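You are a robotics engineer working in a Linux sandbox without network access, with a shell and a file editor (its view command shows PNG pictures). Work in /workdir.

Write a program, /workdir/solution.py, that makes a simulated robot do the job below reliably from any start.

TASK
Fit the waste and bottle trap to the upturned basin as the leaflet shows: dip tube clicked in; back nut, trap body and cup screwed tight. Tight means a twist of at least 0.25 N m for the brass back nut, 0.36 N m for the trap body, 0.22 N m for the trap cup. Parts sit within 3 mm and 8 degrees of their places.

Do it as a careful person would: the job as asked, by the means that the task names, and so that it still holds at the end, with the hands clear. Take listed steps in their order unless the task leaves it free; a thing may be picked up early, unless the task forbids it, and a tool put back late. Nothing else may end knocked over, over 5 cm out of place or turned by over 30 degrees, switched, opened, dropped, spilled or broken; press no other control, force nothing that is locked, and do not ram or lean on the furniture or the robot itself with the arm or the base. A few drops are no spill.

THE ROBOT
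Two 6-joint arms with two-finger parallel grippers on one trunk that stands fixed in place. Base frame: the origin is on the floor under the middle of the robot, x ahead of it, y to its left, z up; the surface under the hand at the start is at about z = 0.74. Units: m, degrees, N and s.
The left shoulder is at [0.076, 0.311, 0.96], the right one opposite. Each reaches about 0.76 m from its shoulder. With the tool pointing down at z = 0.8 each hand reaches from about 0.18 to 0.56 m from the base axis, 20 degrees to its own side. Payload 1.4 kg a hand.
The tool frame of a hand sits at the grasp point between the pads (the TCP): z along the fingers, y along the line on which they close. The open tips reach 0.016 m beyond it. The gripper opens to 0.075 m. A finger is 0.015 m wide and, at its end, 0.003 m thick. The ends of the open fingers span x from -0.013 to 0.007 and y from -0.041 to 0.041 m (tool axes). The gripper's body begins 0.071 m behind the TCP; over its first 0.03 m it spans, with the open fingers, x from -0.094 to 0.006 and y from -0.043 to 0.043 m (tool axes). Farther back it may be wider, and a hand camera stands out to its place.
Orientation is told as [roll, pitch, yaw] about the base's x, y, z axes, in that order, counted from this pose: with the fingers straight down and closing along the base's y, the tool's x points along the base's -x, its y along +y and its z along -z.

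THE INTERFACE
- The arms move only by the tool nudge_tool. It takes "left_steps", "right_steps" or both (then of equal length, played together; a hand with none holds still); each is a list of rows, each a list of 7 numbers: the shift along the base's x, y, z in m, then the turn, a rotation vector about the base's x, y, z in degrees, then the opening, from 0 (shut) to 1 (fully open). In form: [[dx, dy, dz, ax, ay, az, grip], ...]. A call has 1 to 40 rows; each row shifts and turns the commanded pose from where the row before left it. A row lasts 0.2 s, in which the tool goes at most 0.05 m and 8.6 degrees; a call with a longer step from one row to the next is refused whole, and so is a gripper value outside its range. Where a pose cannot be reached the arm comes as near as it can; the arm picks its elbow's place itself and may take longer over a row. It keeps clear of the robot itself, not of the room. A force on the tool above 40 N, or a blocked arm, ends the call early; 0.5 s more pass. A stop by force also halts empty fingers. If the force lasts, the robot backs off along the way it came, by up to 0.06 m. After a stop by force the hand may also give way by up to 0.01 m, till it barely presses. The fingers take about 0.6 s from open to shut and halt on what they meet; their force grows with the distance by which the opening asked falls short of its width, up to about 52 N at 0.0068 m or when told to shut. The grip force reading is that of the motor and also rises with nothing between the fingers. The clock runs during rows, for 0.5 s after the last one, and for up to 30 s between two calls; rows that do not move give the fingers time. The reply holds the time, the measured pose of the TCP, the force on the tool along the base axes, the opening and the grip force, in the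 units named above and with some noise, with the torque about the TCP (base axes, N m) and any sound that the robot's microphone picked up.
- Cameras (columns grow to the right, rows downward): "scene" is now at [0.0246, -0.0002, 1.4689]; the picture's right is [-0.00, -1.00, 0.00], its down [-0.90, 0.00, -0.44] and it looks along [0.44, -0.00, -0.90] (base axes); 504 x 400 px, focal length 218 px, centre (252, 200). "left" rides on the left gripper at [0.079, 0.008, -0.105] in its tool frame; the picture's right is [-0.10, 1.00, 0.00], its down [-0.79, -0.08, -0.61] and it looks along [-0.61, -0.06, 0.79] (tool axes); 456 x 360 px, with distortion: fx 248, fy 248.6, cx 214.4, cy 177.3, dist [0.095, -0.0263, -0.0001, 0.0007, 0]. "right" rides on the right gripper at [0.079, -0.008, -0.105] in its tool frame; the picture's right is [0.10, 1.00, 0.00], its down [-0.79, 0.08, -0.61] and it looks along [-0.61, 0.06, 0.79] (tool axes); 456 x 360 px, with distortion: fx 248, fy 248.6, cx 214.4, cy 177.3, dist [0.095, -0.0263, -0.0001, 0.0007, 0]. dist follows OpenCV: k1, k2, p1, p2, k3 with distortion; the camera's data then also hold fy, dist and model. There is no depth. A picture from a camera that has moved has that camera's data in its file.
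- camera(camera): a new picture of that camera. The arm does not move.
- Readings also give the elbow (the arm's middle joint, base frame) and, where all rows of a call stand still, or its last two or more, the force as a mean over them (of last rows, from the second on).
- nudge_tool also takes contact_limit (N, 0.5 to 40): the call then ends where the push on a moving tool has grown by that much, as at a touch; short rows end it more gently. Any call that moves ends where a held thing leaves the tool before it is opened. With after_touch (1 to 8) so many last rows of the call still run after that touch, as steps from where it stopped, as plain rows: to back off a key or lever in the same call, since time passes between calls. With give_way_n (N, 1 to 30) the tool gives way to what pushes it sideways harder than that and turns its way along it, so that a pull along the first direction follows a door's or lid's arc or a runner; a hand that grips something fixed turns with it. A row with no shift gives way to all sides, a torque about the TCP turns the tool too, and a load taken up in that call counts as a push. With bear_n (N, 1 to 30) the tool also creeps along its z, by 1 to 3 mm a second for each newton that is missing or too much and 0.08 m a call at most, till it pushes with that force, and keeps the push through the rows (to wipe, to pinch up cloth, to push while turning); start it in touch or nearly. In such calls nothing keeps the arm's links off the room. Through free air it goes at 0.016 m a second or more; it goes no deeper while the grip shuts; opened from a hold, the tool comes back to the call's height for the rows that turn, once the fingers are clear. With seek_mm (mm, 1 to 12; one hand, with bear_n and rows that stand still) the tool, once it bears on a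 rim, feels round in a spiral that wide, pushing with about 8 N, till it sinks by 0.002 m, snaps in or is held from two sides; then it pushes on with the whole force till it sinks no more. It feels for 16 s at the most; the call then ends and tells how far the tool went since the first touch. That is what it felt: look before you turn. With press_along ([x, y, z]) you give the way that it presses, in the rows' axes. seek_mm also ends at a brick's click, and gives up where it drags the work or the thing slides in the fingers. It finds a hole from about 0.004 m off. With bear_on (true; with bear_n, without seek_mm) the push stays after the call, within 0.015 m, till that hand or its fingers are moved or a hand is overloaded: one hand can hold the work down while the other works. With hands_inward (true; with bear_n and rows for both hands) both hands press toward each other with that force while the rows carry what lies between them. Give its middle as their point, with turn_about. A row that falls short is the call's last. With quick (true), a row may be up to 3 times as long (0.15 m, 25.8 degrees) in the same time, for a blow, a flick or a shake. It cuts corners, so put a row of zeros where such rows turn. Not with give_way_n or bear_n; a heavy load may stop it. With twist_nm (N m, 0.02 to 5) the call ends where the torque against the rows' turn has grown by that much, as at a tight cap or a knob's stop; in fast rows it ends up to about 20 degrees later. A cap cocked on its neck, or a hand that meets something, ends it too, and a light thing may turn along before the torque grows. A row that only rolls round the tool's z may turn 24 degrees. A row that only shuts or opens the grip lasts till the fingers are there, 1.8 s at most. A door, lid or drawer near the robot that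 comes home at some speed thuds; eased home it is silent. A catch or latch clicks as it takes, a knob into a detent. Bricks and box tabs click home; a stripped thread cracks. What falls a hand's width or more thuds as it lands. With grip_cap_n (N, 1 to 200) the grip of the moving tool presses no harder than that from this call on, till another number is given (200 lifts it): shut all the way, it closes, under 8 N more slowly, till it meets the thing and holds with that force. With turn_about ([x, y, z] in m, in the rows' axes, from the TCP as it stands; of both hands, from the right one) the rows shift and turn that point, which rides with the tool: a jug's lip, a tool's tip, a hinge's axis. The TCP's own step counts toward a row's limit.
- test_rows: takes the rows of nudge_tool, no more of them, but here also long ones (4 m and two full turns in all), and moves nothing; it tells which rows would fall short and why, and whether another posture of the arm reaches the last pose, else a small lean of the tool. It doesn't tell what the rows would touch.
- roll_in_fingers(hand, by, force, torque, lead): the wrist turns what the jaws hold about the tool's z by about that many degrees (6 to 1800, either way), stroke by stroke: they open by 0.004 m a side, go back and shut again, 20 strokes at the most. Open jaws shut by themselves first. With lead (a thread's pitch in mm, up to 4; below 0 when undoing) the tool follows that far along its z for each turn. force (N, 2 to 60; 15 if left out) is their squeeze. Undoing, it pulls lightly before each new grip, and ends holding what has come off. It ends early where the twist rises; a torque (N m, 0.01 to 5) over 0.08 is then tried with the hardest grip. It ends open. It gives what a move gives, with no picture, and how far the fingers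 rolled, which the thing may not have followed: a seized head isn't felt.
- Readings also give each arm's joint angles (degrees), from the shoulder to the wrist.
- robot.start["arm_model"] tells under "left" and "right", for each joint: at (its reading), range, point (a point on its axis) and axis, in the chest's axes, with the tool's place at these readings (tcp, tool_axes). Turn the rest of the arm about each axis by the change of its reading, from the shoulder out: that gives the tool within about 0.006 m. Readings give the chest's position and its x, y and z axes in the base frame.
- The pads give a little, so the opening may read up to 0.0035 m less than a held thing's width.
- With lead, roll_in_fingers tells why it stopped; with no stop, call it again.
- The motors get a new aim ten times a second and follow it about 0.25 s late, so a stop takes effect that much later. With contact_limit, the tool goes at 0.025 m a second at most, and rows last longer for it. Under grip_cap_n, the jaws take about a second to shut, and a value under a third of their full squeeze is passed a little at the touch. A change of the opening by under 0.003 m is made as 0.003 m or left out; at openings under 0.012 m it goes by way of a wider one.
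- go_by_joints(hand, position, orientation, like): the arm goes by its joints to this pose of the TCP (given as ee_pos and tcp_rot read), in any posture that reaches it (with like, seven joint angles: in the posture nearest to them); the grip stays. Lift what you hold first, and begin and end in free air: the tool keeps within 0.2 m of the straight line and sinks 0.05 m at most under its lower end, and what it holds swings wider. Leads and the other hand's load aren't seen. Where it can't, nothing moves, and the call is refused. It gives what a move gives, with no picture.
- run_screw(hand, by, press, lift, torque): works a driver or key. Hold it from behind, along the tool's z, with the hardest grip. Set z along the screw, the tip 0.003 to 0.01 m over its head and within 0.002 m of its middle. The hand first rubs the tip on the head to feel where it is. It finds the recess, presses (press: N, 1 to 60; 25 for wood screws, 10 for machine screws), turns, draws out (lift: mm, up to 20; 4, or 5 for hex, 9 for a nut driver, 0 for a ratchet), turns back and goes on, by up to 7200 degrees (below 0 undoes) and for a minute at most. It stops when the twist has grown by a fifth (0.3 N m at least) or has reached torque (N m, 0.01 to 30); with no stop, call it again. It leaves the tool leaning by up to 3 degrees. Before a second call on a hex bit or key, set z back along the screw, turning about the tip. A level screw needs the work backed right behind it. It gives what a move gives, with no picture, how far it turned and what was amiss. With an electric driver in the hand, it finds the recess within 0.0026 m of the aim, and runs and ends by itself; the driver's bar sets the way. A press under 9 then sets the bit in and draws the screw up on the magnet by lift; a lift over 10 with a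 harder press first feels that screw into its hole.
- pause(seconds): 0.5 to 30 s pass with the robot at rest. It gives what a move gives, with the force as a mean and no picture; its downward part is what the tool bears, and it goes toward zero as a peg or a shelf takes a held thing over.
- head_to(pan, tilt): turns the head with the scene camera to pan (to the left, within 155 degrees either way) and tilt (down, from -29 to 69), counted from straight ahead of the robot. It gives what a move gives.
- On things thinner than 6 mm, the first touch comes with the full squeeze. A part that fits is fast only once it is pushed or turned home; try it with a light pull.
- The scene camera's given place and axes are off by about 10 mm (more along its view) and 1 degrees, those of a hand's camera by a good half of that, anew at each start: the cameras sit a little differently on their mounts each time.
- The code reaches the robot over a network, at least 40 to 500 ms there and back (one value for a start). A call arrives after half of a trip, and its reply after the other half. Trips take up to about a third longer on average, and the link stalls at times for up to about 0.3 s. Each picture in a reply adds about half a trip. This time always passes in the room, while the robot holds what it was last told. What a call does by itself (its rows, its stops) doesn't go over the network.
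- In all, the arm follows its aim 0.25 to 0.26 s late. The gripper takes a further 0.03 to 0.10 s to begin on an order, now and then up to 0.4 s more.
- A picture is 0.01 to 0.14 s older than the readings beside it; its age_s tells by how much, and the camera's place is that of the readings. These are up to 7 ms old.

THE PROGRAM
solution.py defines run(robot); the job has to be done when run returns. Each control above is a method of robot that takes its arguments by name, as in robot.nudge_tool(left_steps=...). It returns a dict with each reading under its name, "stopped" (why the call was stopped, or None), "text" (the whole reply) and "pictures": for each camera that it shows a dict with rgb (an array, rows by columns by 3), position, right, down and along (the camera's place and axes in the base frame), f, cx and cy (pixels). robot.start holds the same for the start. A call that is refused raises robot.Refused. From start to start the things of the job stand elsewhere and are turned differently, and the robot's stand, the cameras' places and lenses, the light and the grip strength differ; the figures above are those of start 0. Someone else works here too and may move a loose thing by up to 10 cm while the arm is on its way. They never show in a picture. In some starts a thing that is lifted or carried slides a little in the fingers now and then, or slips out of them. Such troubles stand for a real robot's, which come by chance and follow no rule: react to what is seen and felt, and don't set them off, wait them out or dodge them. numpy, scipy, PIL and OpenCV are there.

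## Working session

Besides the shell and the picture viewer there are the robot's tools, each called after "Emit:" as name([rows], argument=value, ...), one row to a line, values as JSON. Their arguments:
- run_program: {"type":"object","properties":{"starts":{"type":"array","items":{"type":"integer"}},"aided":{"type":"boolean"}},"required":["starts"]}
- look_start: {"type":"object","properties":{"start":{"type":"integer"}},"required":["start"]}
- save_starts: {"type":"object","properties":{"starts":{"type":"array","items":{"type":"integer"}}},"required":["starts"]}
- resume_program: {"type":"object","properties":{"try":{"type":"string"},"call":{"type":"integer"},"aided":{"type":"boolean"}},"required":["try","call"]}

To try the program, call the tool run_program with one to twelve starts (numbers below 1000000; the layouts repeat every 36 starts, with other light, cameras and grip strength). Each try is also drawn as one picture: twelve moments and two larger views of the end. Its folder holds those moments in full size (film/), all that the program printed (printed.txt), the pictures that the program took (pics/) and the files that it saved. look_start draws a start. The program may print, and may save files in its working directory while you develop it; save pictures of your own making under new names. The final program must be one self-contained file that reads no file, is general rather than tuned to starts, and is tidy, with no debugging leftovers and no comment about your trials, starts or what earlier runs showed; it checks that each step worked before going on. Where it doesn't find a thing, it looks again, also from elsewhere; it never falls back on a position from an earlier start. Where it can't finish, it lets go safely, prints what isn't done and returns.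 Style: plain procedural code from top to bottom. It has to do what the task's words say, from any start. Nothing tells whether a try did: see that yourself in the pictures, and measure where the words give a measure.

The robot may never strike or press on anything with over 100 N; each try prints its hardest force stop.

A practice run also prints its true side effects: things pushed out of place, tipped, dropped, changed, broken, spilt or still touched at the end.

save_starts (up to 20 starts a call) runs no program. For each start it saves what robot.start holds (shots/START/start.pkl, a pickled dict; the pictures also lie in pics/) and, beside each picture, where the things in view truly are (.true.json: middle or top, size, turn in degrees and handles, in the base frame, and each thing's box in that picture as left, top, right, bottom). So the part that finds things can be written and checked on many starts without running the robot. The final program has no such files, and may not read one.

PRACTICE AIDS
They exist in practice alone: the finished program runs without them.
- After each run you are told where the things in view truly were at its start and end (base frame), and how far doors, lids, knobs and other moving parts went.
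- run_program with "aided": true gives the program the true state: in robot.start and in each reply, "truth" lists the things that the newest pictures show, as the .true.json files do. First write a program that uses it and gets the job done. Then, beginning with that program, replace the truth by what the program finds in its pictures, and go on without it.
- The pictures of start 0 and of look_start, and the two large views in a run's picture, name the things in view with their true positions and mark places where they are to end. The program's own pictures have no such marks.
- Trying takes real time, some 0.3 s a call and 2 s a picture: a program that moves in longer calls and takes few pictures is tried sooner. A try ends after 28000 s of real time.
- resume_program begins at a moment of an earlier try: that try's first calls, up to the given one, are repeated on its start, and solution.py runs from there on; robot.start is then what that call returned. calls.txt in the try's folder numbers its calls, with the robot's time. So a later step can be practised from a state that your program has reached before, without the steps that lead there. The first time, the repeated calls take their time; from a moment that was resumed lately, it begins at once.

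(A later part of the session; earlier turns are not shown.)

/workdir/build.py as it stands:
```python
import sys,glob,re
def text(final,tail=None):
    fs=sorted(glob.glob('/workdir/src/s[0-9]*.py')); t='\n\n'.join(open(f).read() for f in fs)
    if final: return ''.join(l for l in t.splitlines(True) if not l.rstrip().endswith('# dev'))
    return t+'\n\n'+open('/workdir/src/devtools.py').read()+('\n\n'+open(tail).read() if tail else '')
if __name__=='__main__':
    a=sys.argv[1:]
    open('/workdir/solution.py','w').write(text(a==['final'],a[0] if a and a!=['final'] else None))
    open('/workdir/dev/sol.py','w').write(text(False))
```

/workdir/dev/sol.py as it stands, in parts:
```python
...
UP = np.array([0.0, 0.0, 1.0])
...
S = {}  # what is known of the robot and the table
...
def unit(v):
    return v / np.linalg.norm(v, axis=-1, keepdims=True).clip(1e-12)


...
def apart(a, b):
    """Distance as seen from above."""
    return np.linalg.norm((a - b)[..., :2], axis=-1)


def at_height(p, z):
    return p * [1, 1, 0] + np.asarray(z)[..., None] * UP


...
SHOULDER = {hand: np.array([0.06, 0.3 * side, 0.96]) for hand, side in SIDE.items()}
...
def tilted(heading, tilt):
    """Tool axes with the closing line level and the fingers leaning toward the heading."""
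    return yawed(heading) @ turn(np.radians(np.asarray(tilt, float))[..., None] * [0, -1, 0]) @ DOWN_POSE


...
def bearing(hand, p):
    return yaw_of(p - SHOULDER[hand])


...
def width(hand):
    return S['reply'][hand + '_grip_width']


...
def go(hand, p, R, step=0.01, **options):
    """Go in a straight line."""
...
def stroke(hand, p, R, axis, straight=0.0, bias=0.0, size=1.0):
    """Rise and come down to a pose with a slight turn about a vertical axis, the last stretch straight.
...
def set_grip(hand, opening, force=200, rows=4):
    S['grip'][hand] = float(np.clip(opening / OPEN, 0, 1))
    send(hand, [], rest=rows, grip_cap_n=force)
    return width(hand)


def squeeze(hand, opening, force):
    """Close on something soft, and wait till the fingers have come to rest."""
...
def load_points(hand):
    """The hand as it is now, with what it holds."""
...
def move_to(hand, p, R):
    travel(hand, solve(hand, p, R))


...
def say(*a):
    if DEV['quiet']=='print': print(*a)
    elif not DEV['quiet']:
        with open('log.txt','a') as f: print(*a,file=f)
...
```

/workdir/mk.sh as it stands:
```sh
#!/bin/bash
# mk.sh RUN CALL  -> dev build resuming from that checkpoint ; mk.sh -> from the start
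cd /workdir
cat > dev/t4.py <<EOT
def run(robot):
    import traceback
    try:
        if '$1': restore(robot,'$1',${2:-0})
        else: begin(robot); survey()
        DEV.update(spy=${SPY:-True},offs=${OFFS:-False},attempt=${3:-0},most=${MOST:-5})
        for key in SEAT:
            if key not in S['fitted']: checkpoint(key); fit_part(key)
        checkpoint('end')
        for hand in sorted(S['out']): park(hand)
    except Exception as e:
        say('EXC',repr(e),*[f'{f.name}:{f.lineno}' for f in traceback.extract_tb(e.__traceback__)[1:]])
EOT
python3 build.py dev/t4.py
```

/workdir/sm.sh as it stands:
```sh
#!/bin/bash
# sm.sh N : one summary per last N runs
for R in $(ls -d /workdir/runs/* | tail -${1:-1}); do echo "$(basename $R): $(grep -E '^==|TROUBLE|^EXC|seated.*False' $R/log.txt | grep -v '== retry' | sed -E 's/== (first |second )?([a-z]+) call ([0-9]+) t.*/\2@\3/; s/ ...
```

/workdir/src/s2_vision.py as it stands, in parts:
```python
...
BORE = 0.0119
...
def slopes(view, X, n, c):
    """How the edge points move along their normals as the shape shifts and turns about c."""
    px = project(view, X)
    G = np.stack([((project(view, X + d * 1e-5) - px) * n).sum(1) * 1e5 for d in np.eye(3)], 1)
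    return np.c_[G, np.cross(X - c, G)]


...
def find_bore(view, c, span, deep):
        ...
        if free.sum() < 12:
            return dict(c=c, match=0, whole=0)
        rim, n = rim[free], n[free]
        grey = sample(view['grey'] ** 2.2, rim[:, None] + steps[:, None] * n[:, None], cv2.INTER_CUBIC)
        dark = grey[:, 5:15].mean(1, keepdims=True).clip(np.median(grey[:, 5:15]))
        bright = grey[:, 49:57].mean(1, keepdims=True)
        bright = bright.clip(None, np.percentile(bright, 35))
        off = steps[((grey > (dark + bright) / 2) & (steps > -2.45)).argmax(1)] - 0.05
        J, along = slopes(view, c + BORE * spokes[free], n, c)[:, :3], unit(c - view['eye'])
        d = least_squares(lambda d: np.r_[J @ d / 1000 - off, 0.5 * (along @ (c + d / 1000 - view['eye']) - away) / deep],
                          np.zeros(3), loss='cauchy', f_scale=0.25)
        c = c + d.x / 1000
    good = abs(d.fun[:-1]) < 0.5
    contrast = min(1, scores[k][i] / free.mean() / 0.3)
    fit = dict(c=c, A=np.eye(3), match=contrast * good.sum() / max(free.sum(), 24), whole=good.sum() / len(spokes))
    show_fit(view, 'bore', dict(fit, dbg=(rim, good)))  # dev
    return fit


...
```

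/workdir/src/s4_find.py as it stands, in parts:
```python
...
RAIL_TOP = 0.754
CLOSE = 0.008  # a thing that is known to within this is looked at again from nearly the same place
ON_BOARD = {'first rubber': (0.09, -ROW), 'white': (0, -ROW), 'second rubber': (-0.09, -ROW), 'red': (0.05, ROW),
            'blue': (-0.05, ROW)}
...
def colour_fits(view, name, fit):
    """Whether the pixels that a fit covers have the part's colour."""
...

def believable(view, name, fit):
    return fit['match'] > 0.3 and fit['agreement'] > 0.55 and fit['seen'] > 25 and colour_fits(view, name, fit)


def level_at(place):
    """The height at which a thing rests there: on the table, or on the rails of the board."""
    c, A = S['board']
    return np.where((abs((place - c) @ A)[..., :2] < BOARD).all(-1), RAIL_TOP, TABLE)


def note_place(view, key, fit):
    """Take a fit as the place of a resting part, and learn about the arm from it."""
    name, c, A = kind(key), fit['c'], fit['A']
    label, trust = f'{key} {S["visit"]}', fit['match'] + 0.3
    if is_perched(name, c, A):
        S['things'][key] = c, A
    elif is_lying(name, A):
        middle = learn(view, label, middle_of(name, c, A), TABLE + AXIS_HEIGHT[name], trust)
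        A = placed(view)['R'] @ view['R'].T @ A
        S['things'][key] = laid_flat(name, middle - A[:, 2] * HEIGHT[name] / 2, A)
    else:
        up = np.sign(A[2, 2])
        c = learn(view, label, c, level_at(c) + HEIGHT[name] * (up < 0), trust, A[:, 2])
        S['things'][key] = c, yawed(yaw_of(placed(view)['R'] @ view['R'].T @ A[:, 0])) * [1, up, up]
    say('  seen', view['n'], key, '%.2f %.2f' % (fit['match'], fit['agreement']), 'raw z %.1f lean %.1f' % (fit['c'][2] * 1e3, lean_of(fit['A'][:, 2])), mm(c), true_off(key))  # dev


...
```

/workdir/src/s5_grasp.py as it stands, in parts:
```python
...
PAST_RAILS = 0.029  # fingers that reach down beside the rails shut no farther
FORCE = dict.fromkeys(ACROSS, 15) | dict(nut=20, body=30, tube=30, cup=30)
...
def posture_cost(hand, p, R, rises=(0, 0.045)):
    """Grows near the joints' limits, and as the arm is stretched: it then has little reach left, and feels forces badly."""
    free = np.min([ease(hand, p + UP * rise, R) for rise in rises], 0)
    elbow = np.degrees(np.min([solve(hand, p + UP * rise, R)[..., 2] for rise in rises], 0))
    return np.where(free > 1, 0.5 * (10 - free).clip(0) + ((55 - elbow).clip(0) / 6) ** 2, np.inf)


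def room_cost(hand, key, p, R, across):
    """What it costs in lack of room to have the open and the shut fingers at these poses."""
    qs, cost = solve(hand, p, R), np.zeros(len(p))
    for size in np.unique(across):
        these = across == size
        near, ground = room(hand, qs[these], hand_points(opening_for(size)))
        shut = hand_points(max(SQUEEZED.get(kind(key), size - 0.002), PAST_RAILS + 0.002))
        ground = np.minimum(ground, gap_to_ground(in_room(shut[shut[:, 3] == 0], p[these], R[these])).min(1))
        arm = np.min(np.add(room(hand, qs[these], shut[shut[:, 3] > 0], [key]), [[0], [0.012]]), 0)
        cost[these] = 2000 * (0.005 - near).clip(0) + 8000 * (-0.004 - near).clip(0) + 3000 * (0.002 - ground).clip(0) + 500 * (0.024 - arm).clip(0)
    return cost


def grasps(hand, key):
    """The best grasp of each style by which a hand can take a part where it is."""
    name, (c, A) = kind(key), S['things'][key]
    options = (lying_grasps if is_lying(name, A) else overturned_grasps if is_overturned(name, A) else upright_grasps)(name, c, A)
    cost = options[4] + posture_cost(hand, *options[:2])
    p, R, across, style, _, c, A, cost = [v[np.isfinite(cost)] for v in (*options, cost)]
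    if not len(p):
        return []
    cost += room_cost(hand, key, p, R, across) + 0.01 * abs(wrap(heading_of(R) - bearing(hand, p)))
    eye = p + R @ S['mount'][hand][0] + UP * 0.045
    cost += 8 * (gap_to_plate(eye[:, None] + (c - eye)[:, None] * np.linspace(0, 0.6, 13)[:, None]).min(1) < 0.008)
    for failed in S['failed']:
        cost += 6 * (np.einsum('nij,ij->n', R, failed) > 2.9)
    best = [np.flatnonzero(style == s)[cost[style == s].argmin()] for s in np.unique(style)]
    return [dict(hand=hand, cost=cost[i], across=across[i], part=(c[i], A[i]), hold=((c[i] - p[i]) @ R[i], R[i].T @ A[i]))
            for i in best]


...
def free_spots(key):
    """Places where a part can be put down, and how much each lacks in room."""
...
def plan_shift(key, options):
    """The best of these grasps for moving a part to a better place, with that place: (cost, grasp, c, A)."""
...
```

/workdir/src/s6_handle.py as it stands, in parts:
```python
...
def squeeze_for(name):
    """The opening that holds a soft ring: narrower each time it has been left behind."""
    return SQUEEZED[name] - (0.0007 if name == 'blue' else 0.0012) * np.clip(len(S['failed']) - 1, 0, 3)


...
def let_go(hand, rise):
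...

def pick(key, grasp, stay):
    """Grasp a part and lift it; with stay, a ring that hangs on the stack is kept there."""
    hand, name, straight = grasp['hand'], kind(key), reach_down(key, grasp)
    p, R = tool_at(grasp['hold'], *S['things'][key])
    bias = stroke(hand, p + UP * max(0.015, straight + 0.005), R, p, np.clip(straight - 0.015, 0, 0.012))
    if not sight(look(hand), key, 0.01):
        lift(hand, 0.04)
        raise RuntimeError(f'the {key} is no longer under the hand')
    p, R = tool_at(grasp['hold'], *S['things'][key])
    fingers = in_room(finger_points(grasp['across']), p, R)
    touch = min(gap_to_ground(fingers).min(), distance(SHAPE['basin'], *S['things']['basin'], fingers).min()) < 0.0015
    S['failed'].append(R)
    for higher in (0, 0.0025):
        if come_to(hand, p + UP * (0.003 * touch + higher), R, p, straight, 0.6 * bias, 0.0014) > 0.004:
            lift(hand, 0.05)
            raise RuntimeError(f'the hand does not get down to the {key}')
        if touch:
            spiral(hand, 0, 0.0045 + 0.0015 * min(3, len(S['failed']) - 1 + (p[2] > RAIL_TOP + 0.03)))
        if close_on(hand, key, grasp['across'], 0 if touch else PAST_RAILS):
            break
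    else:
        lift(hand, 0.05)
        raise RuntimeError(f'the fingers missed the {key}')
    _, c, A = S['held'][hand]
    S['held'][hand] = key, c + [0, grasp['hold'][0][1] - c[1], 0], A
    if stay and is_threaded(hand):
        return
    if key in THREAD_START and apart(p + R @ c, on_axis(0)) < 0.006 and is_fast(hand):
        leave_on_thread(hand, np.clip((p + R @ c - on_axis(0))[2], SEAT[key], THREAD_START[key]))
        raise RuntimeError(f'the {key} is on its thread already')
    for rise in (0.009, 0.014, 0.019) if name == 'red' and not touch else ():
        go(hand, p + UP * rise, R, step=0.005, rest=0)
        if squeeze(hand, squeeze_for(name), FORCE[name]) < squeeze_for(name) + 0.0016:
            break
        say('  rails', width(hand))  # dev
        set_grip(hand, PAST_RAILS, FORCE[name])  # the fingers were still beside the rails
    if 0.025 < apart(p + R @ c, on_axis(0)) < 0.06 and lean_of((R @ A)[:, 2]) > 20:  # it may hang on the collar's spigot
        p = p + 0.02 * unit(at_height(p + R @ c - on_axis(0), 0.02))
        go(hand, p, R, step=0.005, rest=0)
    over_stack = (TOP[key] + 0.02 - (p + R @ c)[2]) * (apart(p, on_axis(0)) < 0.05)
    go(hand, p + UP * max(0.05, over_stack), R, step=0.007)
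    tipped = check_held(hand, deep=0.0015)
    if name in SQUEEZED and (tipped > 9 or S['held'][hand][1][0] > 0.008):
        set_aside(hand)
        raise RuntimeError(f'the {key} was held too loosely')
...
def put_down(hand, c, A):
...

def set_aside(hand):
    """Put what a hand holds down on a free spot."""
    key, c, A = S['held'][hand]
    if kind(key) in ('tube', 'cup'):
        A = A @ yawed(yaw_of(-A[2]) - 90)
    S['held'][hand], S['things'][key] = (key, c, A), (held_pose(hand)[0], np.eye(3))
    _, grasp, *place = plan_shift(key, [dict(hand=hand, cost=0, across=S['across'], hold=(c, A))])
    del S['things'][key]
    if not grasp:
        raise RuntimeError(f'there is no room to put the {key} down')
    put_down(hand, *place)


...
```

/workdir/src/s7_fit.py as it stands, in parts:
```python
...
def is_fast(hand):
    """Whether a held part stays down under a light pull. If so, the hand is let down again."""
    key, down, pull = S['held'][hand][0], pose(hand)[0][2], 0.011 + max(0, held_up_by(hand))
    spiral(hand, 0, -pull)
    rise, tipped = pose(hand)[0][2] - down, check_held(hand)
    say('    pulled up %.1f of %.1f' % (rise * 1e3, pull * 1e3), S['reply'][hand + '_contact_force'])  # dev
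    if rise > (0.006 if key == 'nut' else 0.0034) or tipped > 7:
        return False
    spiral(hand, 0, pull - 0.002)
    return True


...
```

```bash
cd /workdir; cp -r src src_bak17; cat > /tmp/e1.py <<'EOT'
import sys; sys.path.insert(0,'dev'); from ed import *
sub('s4_find.py','''def believable(view, name, fit):
    return fit['match'] > 0.3 and fit['agreement'] > 0.55 and fit['seen'] > 25 and colour_fits(view, name, fit)
''','''def believable(view, name, fit):
    """A part in shade takes on the table's green: a very good outline makes up for that."""
    agrees = fit['agreement'] > min(0.55, 1.65 - 2 * fit['match']) if name in ('tube', 'body', 'cup') else fit['agreement'] > 0.55
    return fit['match'] > 0.3 and agrees and fit['seen'] > 25 and colour_fits(view, name, fit)
''')
sub('s2_vision.py','''        J, along = slopes(view, c + BORE * spokes[free], n, c)[:, :3], unit(c - view['eye'])
        d = least_squares(lambda d: np.r_[J @ d / 1000 - off, 0.5 * (along @ (c + d / 1000 - view['eye']) - away) / deep],
                          np.zeros(3), loss='cauchy', f_scale=0.25)
        c = c + d.x / 1000
''','''        J, along = slopes(view, c + BORE * spokes[free], n, c)[:, :3], unit(c - view['eye'])
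        B = (np.eye(3) - np.outer(along, along) * (span < CLOSE)) / 1000
        d = least_squares(lambda d: np.r_[J @ B @ d - off, 0.5 * (along @ (c + d / 1000 - view['eye']) - away) / deep],
                          np.zeros(3), loss='cauchy', f_scale=0.25)
        c = c + B @ d.x
''')
sub('s6_handle.py','''    bias = stroke(hand, p + UP * max(0.015, straight + 0.005), R, p, np.clip(straight - 0.015, 0, 0.012))
''','''    bias = stroke(hand, p + UP * max(0.015, straight + 0.005), R, p, np.clip(straight - 0.015, 0, 0.012))
    S['failed'].append(R)
''')
sub('s6_handle.py','''< 0.0015
    S['failed'].append(R)
''','''< 0.0015
    railed = on_rails(S['things'][key][0])
''')
sub('s6_handle.py',"0 if touch else PAST_RAILS):","PAST_RAILS * railed):")
sub('s6_handle.py','''    for rise in (0.009, 0.014, 0.019) if name == 'red' and not touch else ():
        go(hand, p + UP * rise, R, step=0.005, rest=0)
        if squeeze(hand, squeeze_for(name), FORCE[name]) < squeeze_for(name) + 0.0016:
            break
        say('  rails', width(hand))  # dev
        set_grip(hand, PAST_RAILS, FORCE[name])  # the fingers were still beside the rails
''','''    if name == 'red' and railed:
        lift_past_rails(hand, p, R)
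''')
sub('s6_handle.py','''def pick(key, grasp, stay):''','''def lift_past_rails(hand, p, R):
    """The red washer is held firmly only by fingers that would also grip the rails: lift it clear of them first."""
    for rise in (0.011, 0.016, 0.021):
        go(hand, p + UP * rise, R, step=0.005)
        if squeeze(hand, squeeze_for('red'), FORCE['red']) < 0.0256:
            return
        say('  rails', width(hand))  # dev
        set_grip(hand, PAST_RAILS, FORCE['red'])
    let_go(hand, 0.05)
    raise RuntimeError('the fingers keep meeting the rails')


def pick(key, grasp, stay):''')
sub('s4_find.py','''def note_place(''','''def on_rails(c):
    return level_at(c) == RAIL_TOP and abs(c[2] - RAIL_TOP) < 0.007


def note_place(''')
sub('s5_grasp.py','''        cost[these] = 2000 * (0.005 - near).clip(0) + 8000 * (-0.004 - near).clip(0) + 3000 * (0.002 - ground).clip(0) + 500 * (0.024 - arm).clip(0)
''','''        cost[these] = (2000 * (0.005 - near).clip(0) + 8000 * (-0.004 - near).clip(0) + 3000 * (0.002 - ground).clip(0)
                       + 500 * (0.024 - arm).clip(0) + 1000 * (np.minimum(arm - 0.004, ground) < -0.008))
''')
sub('s5_grasp.py','''    for failed in S['failed']:
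''','''    if key in ON_BOARD and on_rails(S['things'][key][0]):  # fingers that close across the rails reach down beside them
        cost += 8 * abs(R[:, :, 1] @ S['board'][1][:, 0])
    for failed in S['failed']:
''')
sub('s6_handle.py','''    _, grasp, *place = plan_shift(key, [dict(hand=hand, cost=0, across=S['across'], hold=(c, A))])
    del S['things'][key]
    if not grasp:
        raise RuntimeError(f'there is no room to put the {key} down')
    put_down(hand, *place)
''','''    cost, _, *place = plan_shift(key, [dict(hand=hand, cost=0, across=S['across'], hold=(c, A))])
    del S['things'][key]
    say('  aside %.0f' % cost)  # dev
    if cost < 150:
        put_down(hand, *place)
    else:
        put_down_askew(hand)
''')
sub('s6_handle.py','''def set_aside(hand):''','''def put_down_askew(hand):
    """A part that is held too far askew to be laid flat is let go when its lowest point is at the table."""
    (key, c, _), points = S['held'][hand], load_points(hand)
    spots, cost = free_spots(key)
    R = tilted(bearing(hand, spots), 15)
    p = spots - at_height(R @ c, 0) + UP * (0.003 - (points[:, :3] @ R[0, 2]).min())
    best = (cost + posture_cost(hand, p, R) + 20 * abs(apart(spots, SHOULDER[hand]) - 0.38)).argmin()
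    move_to(hand, p[best] + UP * 0.045, R[best])
    stroke(hand, p[best], R[best], spots[best])
    let_go(hand, 0.05)
    S['trail'][key].append(S['things'].pop(key)[0])


def set_aside(hand):''')
sub('s7_fit.py','''    if rise > (0.006 if key == 'nut' else 0.0034) or tipped > 7:
''','''    if rise > (0.006 if key == 'nut' or S['reply'][hand + '_contact_force'][2] < -11 else 0.0034) or tipped > 7:
''')
EOT
python3 /tmp/e1.py; sed -n '/^def posture_cost(/,/^def /p' src/s5_grasp.py; grep -n "^CLOSE" src/*.py; sed -n '/^def look(/,/^def learn/p' src/s2_vision.py
```

```text
def posture_cost(hand, p, R, rises=(0, 0.045)):
    """Grows near the joints' limits, and as the arm is stretched: it then has little reach left, and feels forces badly."""
    free = np.min([ease(hand, p + UP * rise, R) for rise in rises], 0)
    elbow = np.degrees(np.min([solve(hand, p + UP * rise, R)[..., 2] for rise in rises], 0))
    return np.where(free > 1, 0.5 * (10 - free).clip(0) + ((55 - elbow).clip(0) / 6) ** 2, np.inf)


def room_cost(hand, key, p, R, across):
src/s4_find.py:5:CLOSE = 0.008  # a thing that is known to within this is looked at again from nearly the same place
def look(hand):
    reply = S['robot'].camera(camera=hand)
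    view = make_view(reply['pictures'][hand])
    eye, axes = S['told mount'][hand]
    R = view['axes'].T @ axes
    view.update(hand=hand, q=inverse(hand, view['eye'] - R @ eye, R))
    keep_picture(view, reply)  # dev
    return mask_hand(placed(view), width(hand))


def learn(view, label, point, level, trust, normal=None):
```

```bash
cd /workdir; sed -n '/^def spy(/,/^def /p' src/devtools.py; cat dev/t6.py
```

```text
def spy(hand,tag,name=None):
    if not DEV['truth'] or not (DEV.get('spy') or hand in S['held'] and S['held'][hand][0]=='blue'): return
    look(hand); name=name or kind(S['held'][hand][0]); z=held_pose(hand)[0][2] if hand in S['held'] else 0.87
    say('    spy',DEV['n'],tag,true_rel(name,z),'foot %.1f'%(z*1e3))
def dump(name,x):
def run(robot):
    import traceback
    try:
        begin(robot); survey(); DEV.update(most=2); fit_part('first rubber'); say('smoke ok')
    except Exception as e: say('EXC',where(e))
```

```bash
cd /workdir; sed -i "s/ or not (DEV.get('spy') or hand in S\['held'\] and S\['held'\]\[hand\]\[0\]=='blue'): return/ or not DEV.get('spy'): return/" src/devtools.py; cat > dev/names.py <<'EOT'
import dis,builtins,types,sys
src=open('/workdir/solution.py').read(); code=compile(src,'s','exec'); g={}; exec(code,g)
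used=set()
def walk(c):
    for i in dis.get_instructions(c):
        if i.opname in('LOAD_GLOBAL','LOAD_NAME'):
            used.add(i.argval)
            if i.argval not in g and not hasattr(builtins,i.argval): print('UNDEFINED',i.argval,'in',c.co_name)
    for k in c.co_consts:
        if isinstance(k,types.CodeType): walk(k)
walk(code)
print('unused:',[k for k in g if k not in used and not k.startswith('__')])
EOT
python3 build.py final && python3 dev/names.py; wc solution.py; SPY=False MOST=8 ./mk.sh; python3 dev/names.py
```

```text
unused: ['run']
  2401  15735 115446 solution.py
unused: ['run', 'os', 'restore', 'load_view', 'undump']
```

Emit:
run_program(starts=[111,125,110,112,114,122,123,124,126,127,128,132], aided=true)

```text
start 111: the program ran to its end; ended at 2221 s after 905 calls; force stops 0; side effects: none; picture: runs/091_start111/film.png
truly, at the start (base frame, m): upturned steel basin middle [0.44, -0.029, 0.806], turned -102.0 degrees; thick rubber washer middle [0.389, 0.359, 0.757], turned -64.0 degrees; grey overflow collar middle [0.508, -0.369, 0.75], turned -42.0 degrees; thick rubber washer middle [0.468, 0.197, 0.757], turned -64.0 degrees; white plastic washer middle [0.428, 0.278, 0.755], turned -64.0 degrees; small red washer middle [0.533, 0.274, 0.755], turned -64.0 degrees; blue sealing ring middle [0.489, 0.364, 0.756], turned -64.0 degrees; brass back nut middle [0.521, -0.499, 0.745], turned -131.0 degrees; trap body middle [0.328, -0.253, 0.766], turned -166.0 degrees; grey dip tube middle [0.419, -0.498, 0.756], turned -102.0 degrees; trap cup middle [0.728, -0.346, 0.764], turned -81.0 degrees; blue taped plastic pipe middle [0.418, -0.615, 0.792], turned -90.0 degrees; red taped copper pipe middle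 [0.418, -0.665, 0.792], turned -90.0 degrees; long copper pipe middle [0.482, -0.615, 0.804], turned -90.0 degrees; long plastic pipe middle [0.482, -0.665, 0.804], turned -90.0 degrees; washer board middle [0.47, 0.298, 0.747], turned -64.0 degrees
truly, at the end (base frame, m): upturned steel basin middle [0.436, -0.033, 0.806], turned -105.0 degrees; thick rubber washer middle [0.436, -0.032, 0.839], turned -60.0 degrees; grey overflow collar middle [0.447, -0.036, 0.826], turned -18.0 degrees; white plastic washer middle [0.436, -0.033, 0.843], turned -62.0 degrees; blue sealing ring middle [0.436, -0.032, 0.92], turned -24.0 degrees; brass back nut middle [0.436, -0.033, 0.85], turned -49.0 degrees; trap body middle [0.422, -0.037, 0.895], turned -163.0 degrees; grey dip tube middle [0.436, -0.033, 0.916], turned 138.0 degrees; trap cup middle [0.436, -0.033, 0.945], turned -39.0 degrees; blue taped plastic pipe middle [0.418, -0.615, 0.792], turned -90.0 degrees; red taped copper pipe middle [0.418, -0.665, 0.792], turned -90.0 degrees; long copper pipe middle [0.482, -0.615, 0.804], turned -90.0 degrees; grey blanking plug middle [0.418, -0.715, 0.769], turned -90.0 degrees; long plastic pipe middle [0.482, -0.665, 0.804], turned -90.0 degrees

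start 125: the program ran to its end; ended at 2795 s after 1114 calls; force stops 0; side effects: none; picture: runs/091_start125/film.png
truly, at the start (base frame, m): upturned steel basin middle [0.511, 0.136, 0.806], turned -87.0 degrees; thick rubber washer middle [0.362, 0.543, 0.757], turned -80.0 degrees; grey overflow collar middle [0.501, -0.122, 0.75], turned 131.0 degrees; thick rubber washer middle [0.392, 0.366, 0.757], turned -80.0 degrees; white plastic washer middle [0.377, 0.455, 0.755], turned -80.0 degrees; small red washer middle [0.476, 0.421, 0.755], turned -80.0 degrees; blue sealing ring middle [0.459, 0.519, 0.756], turned -80.0 degrees; brass back nut middle [0.464, -0.284, 0.745], turned 154.0 degrees; trap body middle [0.734, -0.045, 0.766], turned -4.0 degrees; grey dip tube middle [0.344, -0.131, 0.756], turned -99.0 degrees; trap cup middle [0.68, -0.161, 0.764], turned 128.0 degrees; blue taped plastic pipe middle [0.468, -0.465, 0.792], turned -90.0 degrees; red taped copper pipe middle [0.468, -0.515, 0.792], turned -90.0 degrees; long copper pipe middle [0.532, -0.465, 0.804], turned -90.0 degrees; grey blanking plug middle [0.468, -0.565, 0.769], turned -90.0 degrees; long plastic pipe middle [0.532, -0.515, 0.804], turned -90.0 degrees
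truly, at the end (base frame, m): upturned steel basin middle [0.507, 0.136, 0.806], turned -88.0 degrees; grey overflow collar middle [0.498, 0.142, 0.826], turned 143.0 degrees; blue sealing ring middle [0.507, 0.135, 0.92], turned 157.0 degrees; brass back nut middle [0.507, 0.136, 0.85], turned -163.0 degrees; trap body middle [0.521, 0.138, 0.895], turned 11.0 degrees; trap cup middle [0.507, 0.136, 0.945], turned -166.0 degrees; washer board middle [0.423, 0.462, 0.747], turned -80.0 degrees; red taped copper pipe middle [0.468, -0.515, 0.792], turned -90.0 degrees; blue taped plastic pipe middle [0.468, -0.465, 0.792], turned -90.0 degrees; grey blanking plug middle [0.468, -0.565, 0.769], turned -90.0 degrees

start 110: the program ran to its end; ended at 3020 s after 1256 calls; force stops 0; side effects: none; picture: runs/091_start110/film.png
truly, at the start (base frame, m): upturned steel basin middle [0.48, -0.015, 0.806], turned -5.0 degrees; thick rubber washer middle [0.465, 0.395, 0.757], turned -65.0 degrees; grey overflow collar middle [0.761, -0.215, 0.75], turned 129.0 degrees; thick rubber washer middle [0.54, 0.231, 0.757], turned -65.0 degrees; white plastic washer middle [0.502, 0.313, 0.755], turned -65.0 degrees; blue sealing ring middle [0.565, 0.397, 0.756], turned -65.0 degrees; brass back nut middle [0.443, -0.452, 0.745], turned 179.0 degrees; trap body middle [0.536, -0.242, 0.766], turned 36.0 degrees; grey dip tube middle [0.696, -0.076, 0.756], turned -94.0 degrees; trap cup middle [0.548, -0.47, 0.764], turned -141.0 degrees; blue taped plastic pipe middle [0.518, -0.615, 0.792], turned -90.0 degrees; red taped copper pipe middle [0.518, -0.665, 0.792], turned -90.0 degrees; washer board middle [0.544, 0.332, 0.747], turned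 -65.0 degrees; long copper pipe middle [0.582, -0.615, 0.804], turned -90.0 degrees; long plastic pipe middle [0.582, -0.665, 0.804], turned -90.0 degrees; pipe stand middle [0.55, -0.69, 0.753], turned -90.0 degrees
truly, at the end (base frame, m): upturned steel basin middle [0.469, -0.016, 0.806], turned -9.0 degrees; grey overflow collar middle [0.459, -0.01, 0.826], turned 149.0 degrees; blue sealing ring middle [0.47, -0.016, 0.92], turned -14.0 degrees; brass back nut middle [0.469, -0.016, 0.85], turned -177.0 degrees; trap body middle [0.462, -0.028, 0.895], turned -122.0 degrees; trap cup middle [0.469, -0.016, 0.945], turned -81.0 degrees

start 112: the program ran to its end; ended at 962 s after 411 calls; force stops 0; side effects: none; picture: runs/091_start112/film.png
truly, at the start (base frame, m): upturned steel basin middle [0.62, -0.152, 0.806], turned -14.0 degrees; thick rubber washer middle [0.351, 0.461, 0.757], turned -115.0 degrees; grey overflow collar middle [0.351, -0.443, 0.75], turned 47.0 degrees; thick rubber washer middle [0.273, 0.298, 0.757], turned -115.0 degrees; white plastic washer middle [0.312, 0.38, 0.755], turned -115.0 degrees; small red washer middle [0.373, 0.295, 0.755], turned -115.0 degrees; blue sealing ring middle [0.416, 0.385, 0.756], turned -115.0 degrees; brass back nut middle [0.257, -0.334, 0.745], turned 80.0 degrees; trap body middle [0.506, -0.396, 0.766], turned 105.0 degrees; grey dip tube middle [0.372, -0.111, 0.756], turned 60.0 degrees; trap cup middle [0.234, -0.114, 0.764], turned 76.0 degrees; washer board middle [0.353, 0.36, 0.747], turned -115.0 degrees; trap leaflet middle [0.646, 0.316, 0.873], turned -89.0 degrees
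truly, at the end (base frame, m): upturned steel basin middle [0.62, -0.152, 0.806], turned -14.0 degrees; thick rubber washer middle [0.62, -0.152, 0.839], turned -178.0 degrees; grey overflow collar middle [0.629, -0.144, 0.826], turned 41.0 degrees; thick rubber washer middle [0.62, -0.152, 0.813], turned 157.0 degrees; white plastic washer middle [0.769, -0.226, 0.741], turned 93.0 degrees; small red washer middle [0.373, 0.295, 0.755], turned -115.0 degrees; blue sealing ring middle [0.416, 0.386, 0.756], turned -115.0 degrees; brass back nut middle [0.257, -0.334, 0.745], turned 80.0 degrees; trap body middle [0.506, -0.396, 0.766], turned 105.0 degrees; grey dip tube middle [0.372, -0.111, 0.756], turned 60.0 degrees; trap cup middle [0.234, -0.114, 0.764], turned 76.0 degrees; pipe set leaflet middle [0.689, -0.62, 0.873], turned -90.0 degrees; long copper pipe middle [0.432, -0.565, 0.804], turned -90.0 degrees; washer board middle [0.353, 0.361, 0.747], turned -115.0 degrees; long plastic pipe middle [0.432, -0.615, 0.804], turned -90.0 degrees; blue taped plastic pipe middle [0.368, -0.565, 0.792], turned -90.0 degrees

start 114: the program ran to its end; ended at 2240 s after 978 calls; force stops 0; side effects: none; picture: runs/091_start114/film.png
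truly, at the start (base frame, m): upturned steel basin middle [0.48, 0.14, 0.806], turned -90.0 degrees; thick rubber washer middle [0.38, 0.56, 0.757], turned -95.0 degrees; grey overflow collar middle [0.351, -0.111, 0.75], turned 96.0 degrees; thick rubber washer middle [0.365, 0.381, 0.757], turned -95.0 degrees; white plastic washer middle [0.373, 0.47, 0.755], turned -95.0 degrees; small red washer middle [0.46, 0.413, 0.755], turned -95.0 degrees; blue sealing ring middle [0.469, 0.512, 0.756], turned -95.0 degrees; brass back nut middle [0.285, -0.263, 0.745], turned -91.0 degrees; trap body middle [0.613, -0.094, 0.766], turned -144.0 degrees; grey dip tube middle [0.421, -0.046, 0.756], turned -7.0 degrees; trap cup middle [0.462, -0.157, 0.764], turned 136.0 degrees; blue taped plastic pipe middle [0.418, -0.465, 0.792], turned -90.0 degrees; red taped copper pipe middle [0.418, -0.515, 0.792], turned -90.0 degrees; long copper pipe middle [0.482, -0.465, 0.804], turned -90.0 degrees; long plastic pipe middle [0.482, -0.515, 0.804], turned -90.0 degrees; grey blanking plug middle [0.418, -0.565, 0.769], turned -90.0 degrees
truly, at the end (base frame, m): upturned steel basin middle [0.475, 0.145, 0.806], turned -89.0 degrees; grey overflow collar middle [0.47, 0.156, 0.826], turned 115.0 degrees; blue sealing ring middle [0.476, 0.145, 0.92], turned -107.0 degrees; brass back nut middle [0.475, 0.145, 0.85], turned 12.0 degrees; trap body middle [0.486, 0.154, 0.895], turned 41.0 degrees; trap cup middle [0.475, 0.145, 0.945], turned 172.0 degrees; red taped copper pipe middle [0.418, -0.515, 0.792], turned -90.0 degrees; washer board middle [0.41, 0.462, 0.747], turned -91.0 degrees; blue taped plastic pipe middle [0.418, -0.465, 0.792], turned -90.0 degrees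; grey blanking plug middle [0.418, -0.565, 0.769], turned -90.0 degrees; long plastic pipe middle [0.482, -0.515, 0.804], turned -90.0 degrees; long copper pipe middle [0.482, -0.465, 0.804], turned -90.0 degrees; pipe stand middle [0.45, -0.54, 0.753], turned -90.0 degrees; red taped plastic pipe middle [0.482, -0.565, 0.786], turned -90.0 degrees

start 122: the program ran to its end; ended at 2111 s after 881 calls; force stops 0; side effects: none; picture: runs/091_start122/film.png
truly, at the start (base frame, m): upturned steel basin middle [0.435, -0.014, 0.806], turned 104.0 degrees; thick rubber washer middle [0.391, 0.421, 0.757], turned -98.0 degrees; grey overflow collar middle [0.691, -0.337, 0.75], turned 83.0 degrees; thick rubber washer middle [0.367, 0.243, 0.757], turned -98.0 degrees; white plastic washer middle [0.379, 0.332, 0.755], turned -98.0 degrees; small red washer middle [0.463, 0.27, 0.755], turned -98.0 degrees; blue sealing ring middle [0.477, 0.369, 0.756], turned -98.0 degrees; brass back nut middle [0.439, -0.371, 0.745], turned -108.0 degrees; trap body middle [0.385, -0.231, 0.766], turned 8.0 degrees; grey dip tube middle [0.632, -0.235, 0.756], turned 52.0 degrees; trap cup middle [0.298, -0.339, 0.764], turned 174.0 degrees; washer board middle [0.425, 0.326, 0.747], turned -98.0 degrees
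truly, at the end (base frame, m): upturned steel basin middle [0.429, -0.015, 0.806], turned 101.0 degrees; thick rubber washer middle [0.429, -0.016, 0.839], turned 131.0 degrees; grey overflow collar middle [0.43, -0.004, 0.826], turned 86.0 degrees; white plastic washer middle [0.43, -0.016, 0.843], turned 126.0 degrees; blue sealing ring middle [0.429, -0.015, 0.92], turned 139.0 degrees; brass back nut middle [0.429, -0.015, 0.85], turned -49.0 degrees; trap body middle [0.437, -0.027, 0.895], turned -57.0 degrees; grey dip tube middle [0.429, -0.015, 0.916], turned 130.0 degrees; trap cup middle [0.429, -0.015, 0.945], turned -83.0 degrees; blue taped plastic pipe middle [0.418, -0.615, 0.792], turned -90.0 degrees; red taped copper pipe middle [0.418, -0.665, 0.792], turned -90.0 degrees; long copper pipe middle [0.482, -0.615, 0.804], turned -90.0 degrees; washer board middle [0.424, 0.326, 0.747], turned -98.0 degrees; grey blanking plug middle [0.418, -0.715, 0.769], turned -90.0 degrees; long plastic pipe middle [0.482, -0.665, 0.804], turned -90.0 degrees

start 123: the program ran to its end; ended at 2003 s after 844 calls; force stops 0; side effects: none; picture: runs/091_start123/film.png
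truly, at the start (base frame, m): upturned steel basin middle [0.413, 0.053, 0.806], turned -91.0 degrees; thick rubber washer middle [0.3, 0.461, 0.757], turned -77.0 degrees; grey overflow collar middle [0.528, -0.377, 0.75], turned 62.0 degrees; thick rubber washer middle [0.341, 0.286, 0.757], turned -77.0 degrees; white plastic washer middle [0.32, 0.373, 0.755], turned -77.0 degrees; small red washer middle [0.421, 0.345, 0.755], turned -77.0 degrees; blue sealing ring middle [0.399, 0.443, 0.756], turned -77.0 degrees; brass back nut middle [0.634, -0.281, 0.745], turned 162.0 degrees; trap body middle [0.314, -0.362, 0.766], turned -152.0 degrees; grey dip tube middle [0.676, -0.133, 0.756], turned -119.0 degrees; trap cup middle [0.492, -0.245, 0.764], turned 121.0 degrees; washer board middle [0.365, 0.384, 0.747], turned -77.0 degrees; trap leaflet middle [0.687, 0.262, 0.873], turned -84.0 degrees
truly, at the end (base frame, m): upturned steel basin middle [0.408, 0.05, 0.806], turned -92.0 degrees; grey overflow collar middle [0.416, 0.058, 0.826], turned 40.0 degrees; blue sealing ring middle [0.407, 0.05, 0.92], turned -43.0 degrees; brass back nut middle [0.408, 0.05, 0.85], turned -161.0 degrees; trap body middle [0.412, 0.063, 0.895], turned 70.0 degrees; trap cup middle [0.408, 0.05, 0.945], turned 160.0 degrees; blue taped plastic pipe middle [0.368, -0.565, 0.792], turned -90.0 degrees; red taped copper pipe middle [0.368, -0.615, 0.792], turned -90.0 degrees; long copper pipe middle [0.432, -0.565, 0.804], turned -90.0 degrees; washer board middle [0.366, 0.384, 0.747], turned -77.0 degrees; long plastic pipe middle [0.432, -0.615, 0.804], turned -90.0 degrees; grey blanking plug middle [0.368, -0.665, 0.769], turned -90.0 degrees; pipe stand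 middle [0.4, -0.64, 0.753], turned -90.0 degrees; red taped plastic pipe middle [0.432, -0.665, 0.786], turned -90.0 degrees

start 124: the program ran to its end; ended at 2445 s after 1009 calls; force stops 0; side effects: none; picture: runs/091_start124/film.png
truly, at the start (base frame, m): upturned steel basin middle [0.467, 0.013, 0.806], turned -87.0 degrees; thick rubber washer middle [0.455, 0.476, 0.757], turned -102.0 degrees; grey overflow collar middle [0.529, -0.296, 0.75], turned 2.0 degrees; thick rubber washer middle [0.417, 0.3, 0.757], turned -102.0 degrees; white plastic washer middle [0.436, 0.388, 0.755], turned -102.0 degrees; small red washer middle [0.515, 0.32, 0.755], turned -102.0 degrees; blue sealing ring middle [0.537, 0.417, 0.756], turned -102.0 degrees; brass back nut middle [0.292, -0.369, 0.745], turned -117.0 degrees; trap body middle [0.251, -0.143, 0.766], turned 98.0 degrees; grey dip tube middle [0.409, -0.344, 0.756], turned 97.0 degrees; trap cup middle [0.424, -0.204, 0.764], turned 158.0 degrees; washer board middle [0.481, 0.378, 0.747], turned -102.0 degrees
truly, at the end (base frame, m): upturned steel basin middle [0.463, 0.012, 0.806], turned -89.0 degrees; thick rubber washer middle [0.464, 0.012, 0.839], turned 127.0 degrees; grey overflow collar middle [0.473, 0.018, 0.826], turned 33.0 degrees; thick rubber washer middle [0.463, 0.012, 0.813], turned 130.0 degrees; white plastic washer middle [0.463, 0.012, 0.843], turned 123.0 degrees; blue sealing ring middle [0.463, 0.012, 0.92], turned 162.0 degrees; brass back nut middle [0.463, 0.012, 0.85], turned 7.0 degrees; trap body middle [0.471, -0.001, 0.895], turned -60.0 degrees; grey dip tube middle [0.463, 0.012, 0.916], turned 129.0 degrees; trap cup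 middle [0.463, 0.012, 0.945], turned -169.0 degrees; blue taped plastic pipe middle [0.418, -0.565, 0.792], turned -90.0 degrees; red taped copper pipe middle [0.418, -0.615, 0.792], turned -90.0 degrees; grey blanking plug middle [0.418, -0.665, 0.769], turned -90.0 degrees; long copper pipe middle [0.482, -0.565, 0.804], turned -90.0 degrees; long plastic pipe middle [0.482, -0.615, 0.804], turned -90.0 degrees; pipe stand middle [0.45, -0.64, 0.753], turned -90.0 degrees

start 126: the program ran to its end; ended at 2127 s after 932 calls; force stops 0; side effects: none; picture: runs/091_start126/film.png
truly, at the start (base frame, m): upturned steel basin middle [0.474, 0.059, 0.806], turned -91.0 degrees; thick rubber washer middle [0.379, 0.472, 0.757], turned -94.0 degrees; grey overflow collar middle [0.383, -0.242, 0.75], turned -178.0 degrees; thick rubber washer middle [0.366, 0.292, 0.757], turned -94.0 degrees; white plastic washer middle [0.373, 0.382, 0.755], turned -94.0 degrees; small red washer middle [0.461, 0.326, 0.755], turned -94.0 degrees; blue sealing ring middle [0.468, 0.425, 0.756], turned -94.0 degrees; brass back nut middle [0.405, -0.427, 0.745], turned -65.0 degrees; trap body middle [0.516, -0.131, 0.766], turned 85.0 degrees; grey dip tube middle [0.651, -0.192, 0.756], turned 172.0 degrees; trap cup middle [0.571, -0.383, 0.764], turned -141.0 degrees; red taped copper pipe middle [0.418, -0.615, 0.792], turned -90.0 degrees; long copper pipe middle [0.482, -0.565, 0.804], turned -90.0 degrees; grey blanking plug middle [0.418, -0.665, 0.769], turned -90.0 degrees; washer board middle [0.419, 0.379, 0.747], turned -94.0 degrees; pipe stand middle [0.45, -0.64, 0.753], turned -90.0 degrees
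truly, at the end (base frame, m): upturned steel basin middle [0.469, 0.058, 0.806], turned -94.0 degrees; grey overflow collar middle [0.458, 0.055, 0.826], turned -164.0 degrees; blue sealing ring middle [0.469, 0.058, 0.92], turned 140.0 degrees; brass back nut middle [0.469, 0.058, 0.85], turned 11.0 degrees; trap body middle [0.457, 0.065, 0.895], turned 149.0 degrees; trap cup middle [0.469, 0.058, 0.945], turned -84.0 degrees; blue taped plastic pipe middle [0.418, -0.565, 0.792], turned -90.0 degrees; red taped copper pipe middle [0.418, -0.615, 0.792], turned -90.0 degrees; long copper pipe middle [0.482, -0.565, 0.804], turned -90.0 degrees; grey blanking plug middle [0.418, -0.665, 0.769], turned -90.0 degrees; long plastic pipe middle [0.482, -0.615, 0.804], turned -90.0 degrees; washer board middle [0.419, 0.379, 0.747], turned -94.0 degrees; pipe stand middle [0.45, -0.64, 0.753], turned -90.0 degrees; red taped plastic pipe middle [0.482, -0.665, 0.786], turned -90.0 degrees

start 127: the program ran to its end; ended at 2371 s after 814 calls; force stops 0; side effects: none; picture: runs/091_start127/film.png
truly, at the start (base frame, m): upturned steel basin middle [0.53, 0.09, 0.806], turned -90.0 degrees; thick rubber washer middle [0.359, 0.46, 0.757], turned -90.0 degrees; grey overflow collar middle [0.453, -0.191, 0.75], turned -19.0 degrees; thick rubber washer middle [0.358, 0.28, 0.757], turned -90.0 degrees; white plastic washer middle [0.358, 0.37, 0.755], turned -90.0 degrees; small red washer middle [0.45, 0.319, 0.755], turned -90.0 degrees; blue sealing ring middle [0.45, 0.419, 0.756], turned -90.0 degrees; brass back nut middle [0.436, -0.337, 0.745], turned -141.0 degrees; trap body middle [0.583, -0.141, 0.766], turned -72.0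 degrees; grey dip tube middle [0.484, -0.091, 0.756], turned -154.0 degrees; trap cup middle [0.631, -0.341, 0.764], turned -16.0 degrees; blue taped plastic pipe middle [0.468, -0.515, 0.792], turned -90.0 degrees; red taped copper pipe middle [0.468, -0.565, 0.792], turned -90.0 degrees; long copper pipe middle [0.532, -0.515, 0.804], turned -90.0 degrees; long plastic pipe middle [0.532, -0.565, 0.804], turned -90.0 degrees; grey blanking plug middle [0.468, -0.615, 0.769], turned -90.0 degrees
truly, at the end (base frame, m): upturned steel basin middle [0.528, 0.089, 0.806], turned -91.0 degrees; grey overflow collar middle [0.539, 0.088, 0.826], turned -9.0 degrees; small red washer middle [0.528, 0.089, 0.87], turned 10.0 degrees; blue sealing ring middle [0.451, 0.419, 0.756], turned -90.0 degrees; brass back nut middle [0.528, 0.089, 0.85], turned -110.0 degrees; trap body middle [0.557, -0.15, 0.766], turned -82.0 degrees; grey dip tube middle [0.484, -0.091, 0.756], turned -153.0 degrees; trap cup middle [0.631, -0.341, 0.764], turned -16.0 degrees; washer board middle [0.405, 0.369, 0.747], turned -90.0 degrees; blue taped plastic pipe middle [0.468, -0.515, 0.792], turned -90.0 degrees; red taped copper pipe middle [0.468, -0.565, 0.792], turned -90.0 degrees; grey blanking plug middle [0.468, -0.615, 0.769], turned -90.0 degrees; long copper pipe middle [0.532, -0.515, 0.804], turned -90.0 degrees

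start 128: the program ran to its end; ended at 2350 s after 907 calls; force stops 0; side effects: none; picture: runs/091_start128/film.png
truly, at the start (base frame, m): upturned steel basin middle [0.423, 0.047, 0.806], turned -91.0 degrees; thick rubber washer middle [0.364, 0.439, 0.757], turned -87.0 degrees; grey overflow collar middle [0.303, -0.182, 0.75], turned 2.0 degrees; thick rubber washer middle [0.372, 0.259, 0.757], turned -87.0 degrees; white plastic washer middle [0.368, 0.349, 0.755], turned -87.0 degrees; small red washer middle [0.462, 0.304, 0.755], turned -87.0 degrees; blue sealing ring middle [0.458, 0.404, 0.756], turned -87.0 degrees; brass back nut middle [0.265, -0.439, 0.745], turned -177.0 degrees; trap body middle [0.429, -0.186, 0.766], turned 23.0 degrees; grey dip tube middle [0.558, -0.236, 0.756], turned -147.0 degrees; trap cup middle [0.4, -0.319, 0.764], turned -91.0 degrees; washer board middle [0.414, 0.351, 0.747], turned -87.0 degrees
truly, at the end (base frame, m): upturned steel basin middle [0.418, 0.045, 0.806], turned -92.0 degrees; grey overflow collar middle [0.421, 0.057, 0.826], turned 72.0 degrees; blue sealing ring middle [0.418, 0.046, 0.92], turned 144.0 degrees; brass back nut middle [0.418, 0.045, 0.85], turned -44.0 degrees; trap body middle [0.426, 0.057, 0.895], turned 53.0 degrees; trap cup middle [0.418, 0.045, 0.945], turned -38.0 degrees; blue taped plastic pipe middle [0.368, -0.565, 0.792], turned -90.0 degrees; red taped copper pipe middle [0.368, -0.615, 0.792], turned -90.0 degrees; long copper pipe middle [0.432, -0.565, 0.804], turned -90.0 degrees; grey blanking plug middle [0.368, -0.665, 0.769], turned -90.0 degrees; long plastic pipe middle [0.432, -0.615, 0.804], turned -90.0 degrees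; pipe stand middle [0.4, -0.64, 0.753], turned -90.0 degrees; red taped plastic pipe middle [0.432, -0.665, 0.786], turned -90.0 degrees; washer board middle [0.413, 0.352, 0.747], turned -87.0 degrees

start 132: the program ran to its end; ended at 2245 s after 923 calls; force stops 0; side effects: none; picture: runs/091_start132/film.png
truly, at the start (base frame, m): upturned steel basin middle [0.41, 0.03, 0.806], turned 12.0 degrees; thick rubber washer middle [0.453, 0.467, 0.757], turned -120.0 degrees; grey overflow collar middle [0.517, -0.472, 0.75], turned -1.0 degrees; thick rubber washer middle [0.365, 0.31, 0.757], turned -120.0 degrees; white plastic washer middle [0.409, 0.389, 0.755], turned -120.0 degrees; small red washer middle [0.464, 0.3, 0.755], turned -120.0 degrees; blue sealing ring middle [0.514, 0.387, 0.756], turned -120.0 degrees; brass back nut middle [0.579, -0.346, 0.745], turned 165.0 degrees; trap body middle [0.675, -0.031, 0.766], turned 101.0 degrees; grey dip tube middle [0.441, -0.33, 0.756], turned 56.0 degrees; trap cup middle [0.632, -0.22, 0.764], turned -120.0 degrees; blue taped plastic pipe middle [0.418, -0.565, 0.792], turned -90.0 degrees; red taped copper pipe middle [0.418, -0.615, 0.792], turned -90.0 degrees; long copper pipe middle [0.482, -0.565, 0.804], turned -90.0 degrees; long plastic pipe middle [0.482, -0.615, 0.804], turned -90.0 degrees; grey blanking plug middle [0.418, -0.665, 0.769], turned -90.0 degrees
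truly, at the end (base frame, m): upturned steel basin middle [0.402, 0.035, 0.806], turned 2.0 degrees; grey overflow collar middle [0.411, 0.041, 0.826], turned 37.0 degrees; blue sealing ring middle [0.402, 0.035, 0.92], turned 137.0 degrees; brass back nut middle [0.402, 0.035, 0.85], turned -113.0 degrees; trap body middle [0.392, 0.046, 0.895], turned 132.0 degrees; trap cup middle [0.402, 0.035, 0.945], turned -84.0 degrees; blue taped plastic pipe middle [0.418, -0.565, 0.792], turned -90.0 degrees; red taped copper pipe middle [0.418, -0.615, 0.792], turned -90.0 degrees; grey blanking plug middle [0.418, -0.665, 0.769], turned -90.0 degrees; long copper pipe middle [0.482, -0.565, 0.804], turned -90.0 degrees; long plastic pipe middle [0.482, -0.615, 0.804], turned -90.0 degrees; washer board middle [0.449, 0.366, 0.747], turned -120.0 degrees; pipe stand middle [0.45, -0.64, 0.753], turned -90.0 degrees; red taped plastic pipe middle [0.482, -0.665, 0.786], turned -90.0 degrees
```

```bash
cd /workdir; ./sm.sh 12 420 | sed -E 's/(rubber|collar|white|nut|red|body|tube|blue|cup)@[0-9]+ /\1 /g; s/091_start//'
```

```text
110: rubber collar rubber white nut red 5x<red slipped> body tube blue 2x<blue slipped> <blue was held too loosely> 2x<blue did not go over> <blue slipped> <unseated> cup <cup did not catch its thread> 6x<unseated> end@1254 
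111: rubber collar rubber white nut red body tube blue <blue slipped> <blue did not go over> cup end@903 
112: rubber 2x<first rubber slipped> collar rubber white <white slipped> 3x<unseated> <white does not stay where it is seen> 3x<unseated> <white slipped> 5x<white is out of reach> EXC InterruptedError('too many troubles') fit_part:2434 dev_stop:2531 
114: rubber collar rubber <second rubber has slid in the fingers> white nut red <red slipped> 2x<red was held too loosely> body tube blue cup end@976 
122: rubber collar rubber white nut red body tube blue cup end@879 
123: rubber collar rubber white nut red body tube blue <blue slipped> cup end@842 
124: rubber collar rubber white nut red body 2x<hand does not get down to the body> tube blue <blue slipped> cup end@1007 
125: rubber collar rubber white nut red body <body slipped> tube <tube does not go down> blue cup end@1112 
126: rubber collar rubber white nut red body <hand does not get down to the body> tube blue cup end@930 
127: rubber collar rubber white nut red 6x<unseated> body <body slipped> 2x<body is no longer under the hand> <fingers missed the body> 2x<body is no longer under the hand> <fingers missed the body> <body does not stay where it is seen> EXC InterruptedError('too many troubles') fit_part:2434 dev_stop:2531 
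128: rubber collar rubber white nut <fingers keep missing the nut> <unseated> red body tube blue cup end@905 
132: rubber collar rubber white nut red body tube <tube does not go down> blue cup end@921 
```

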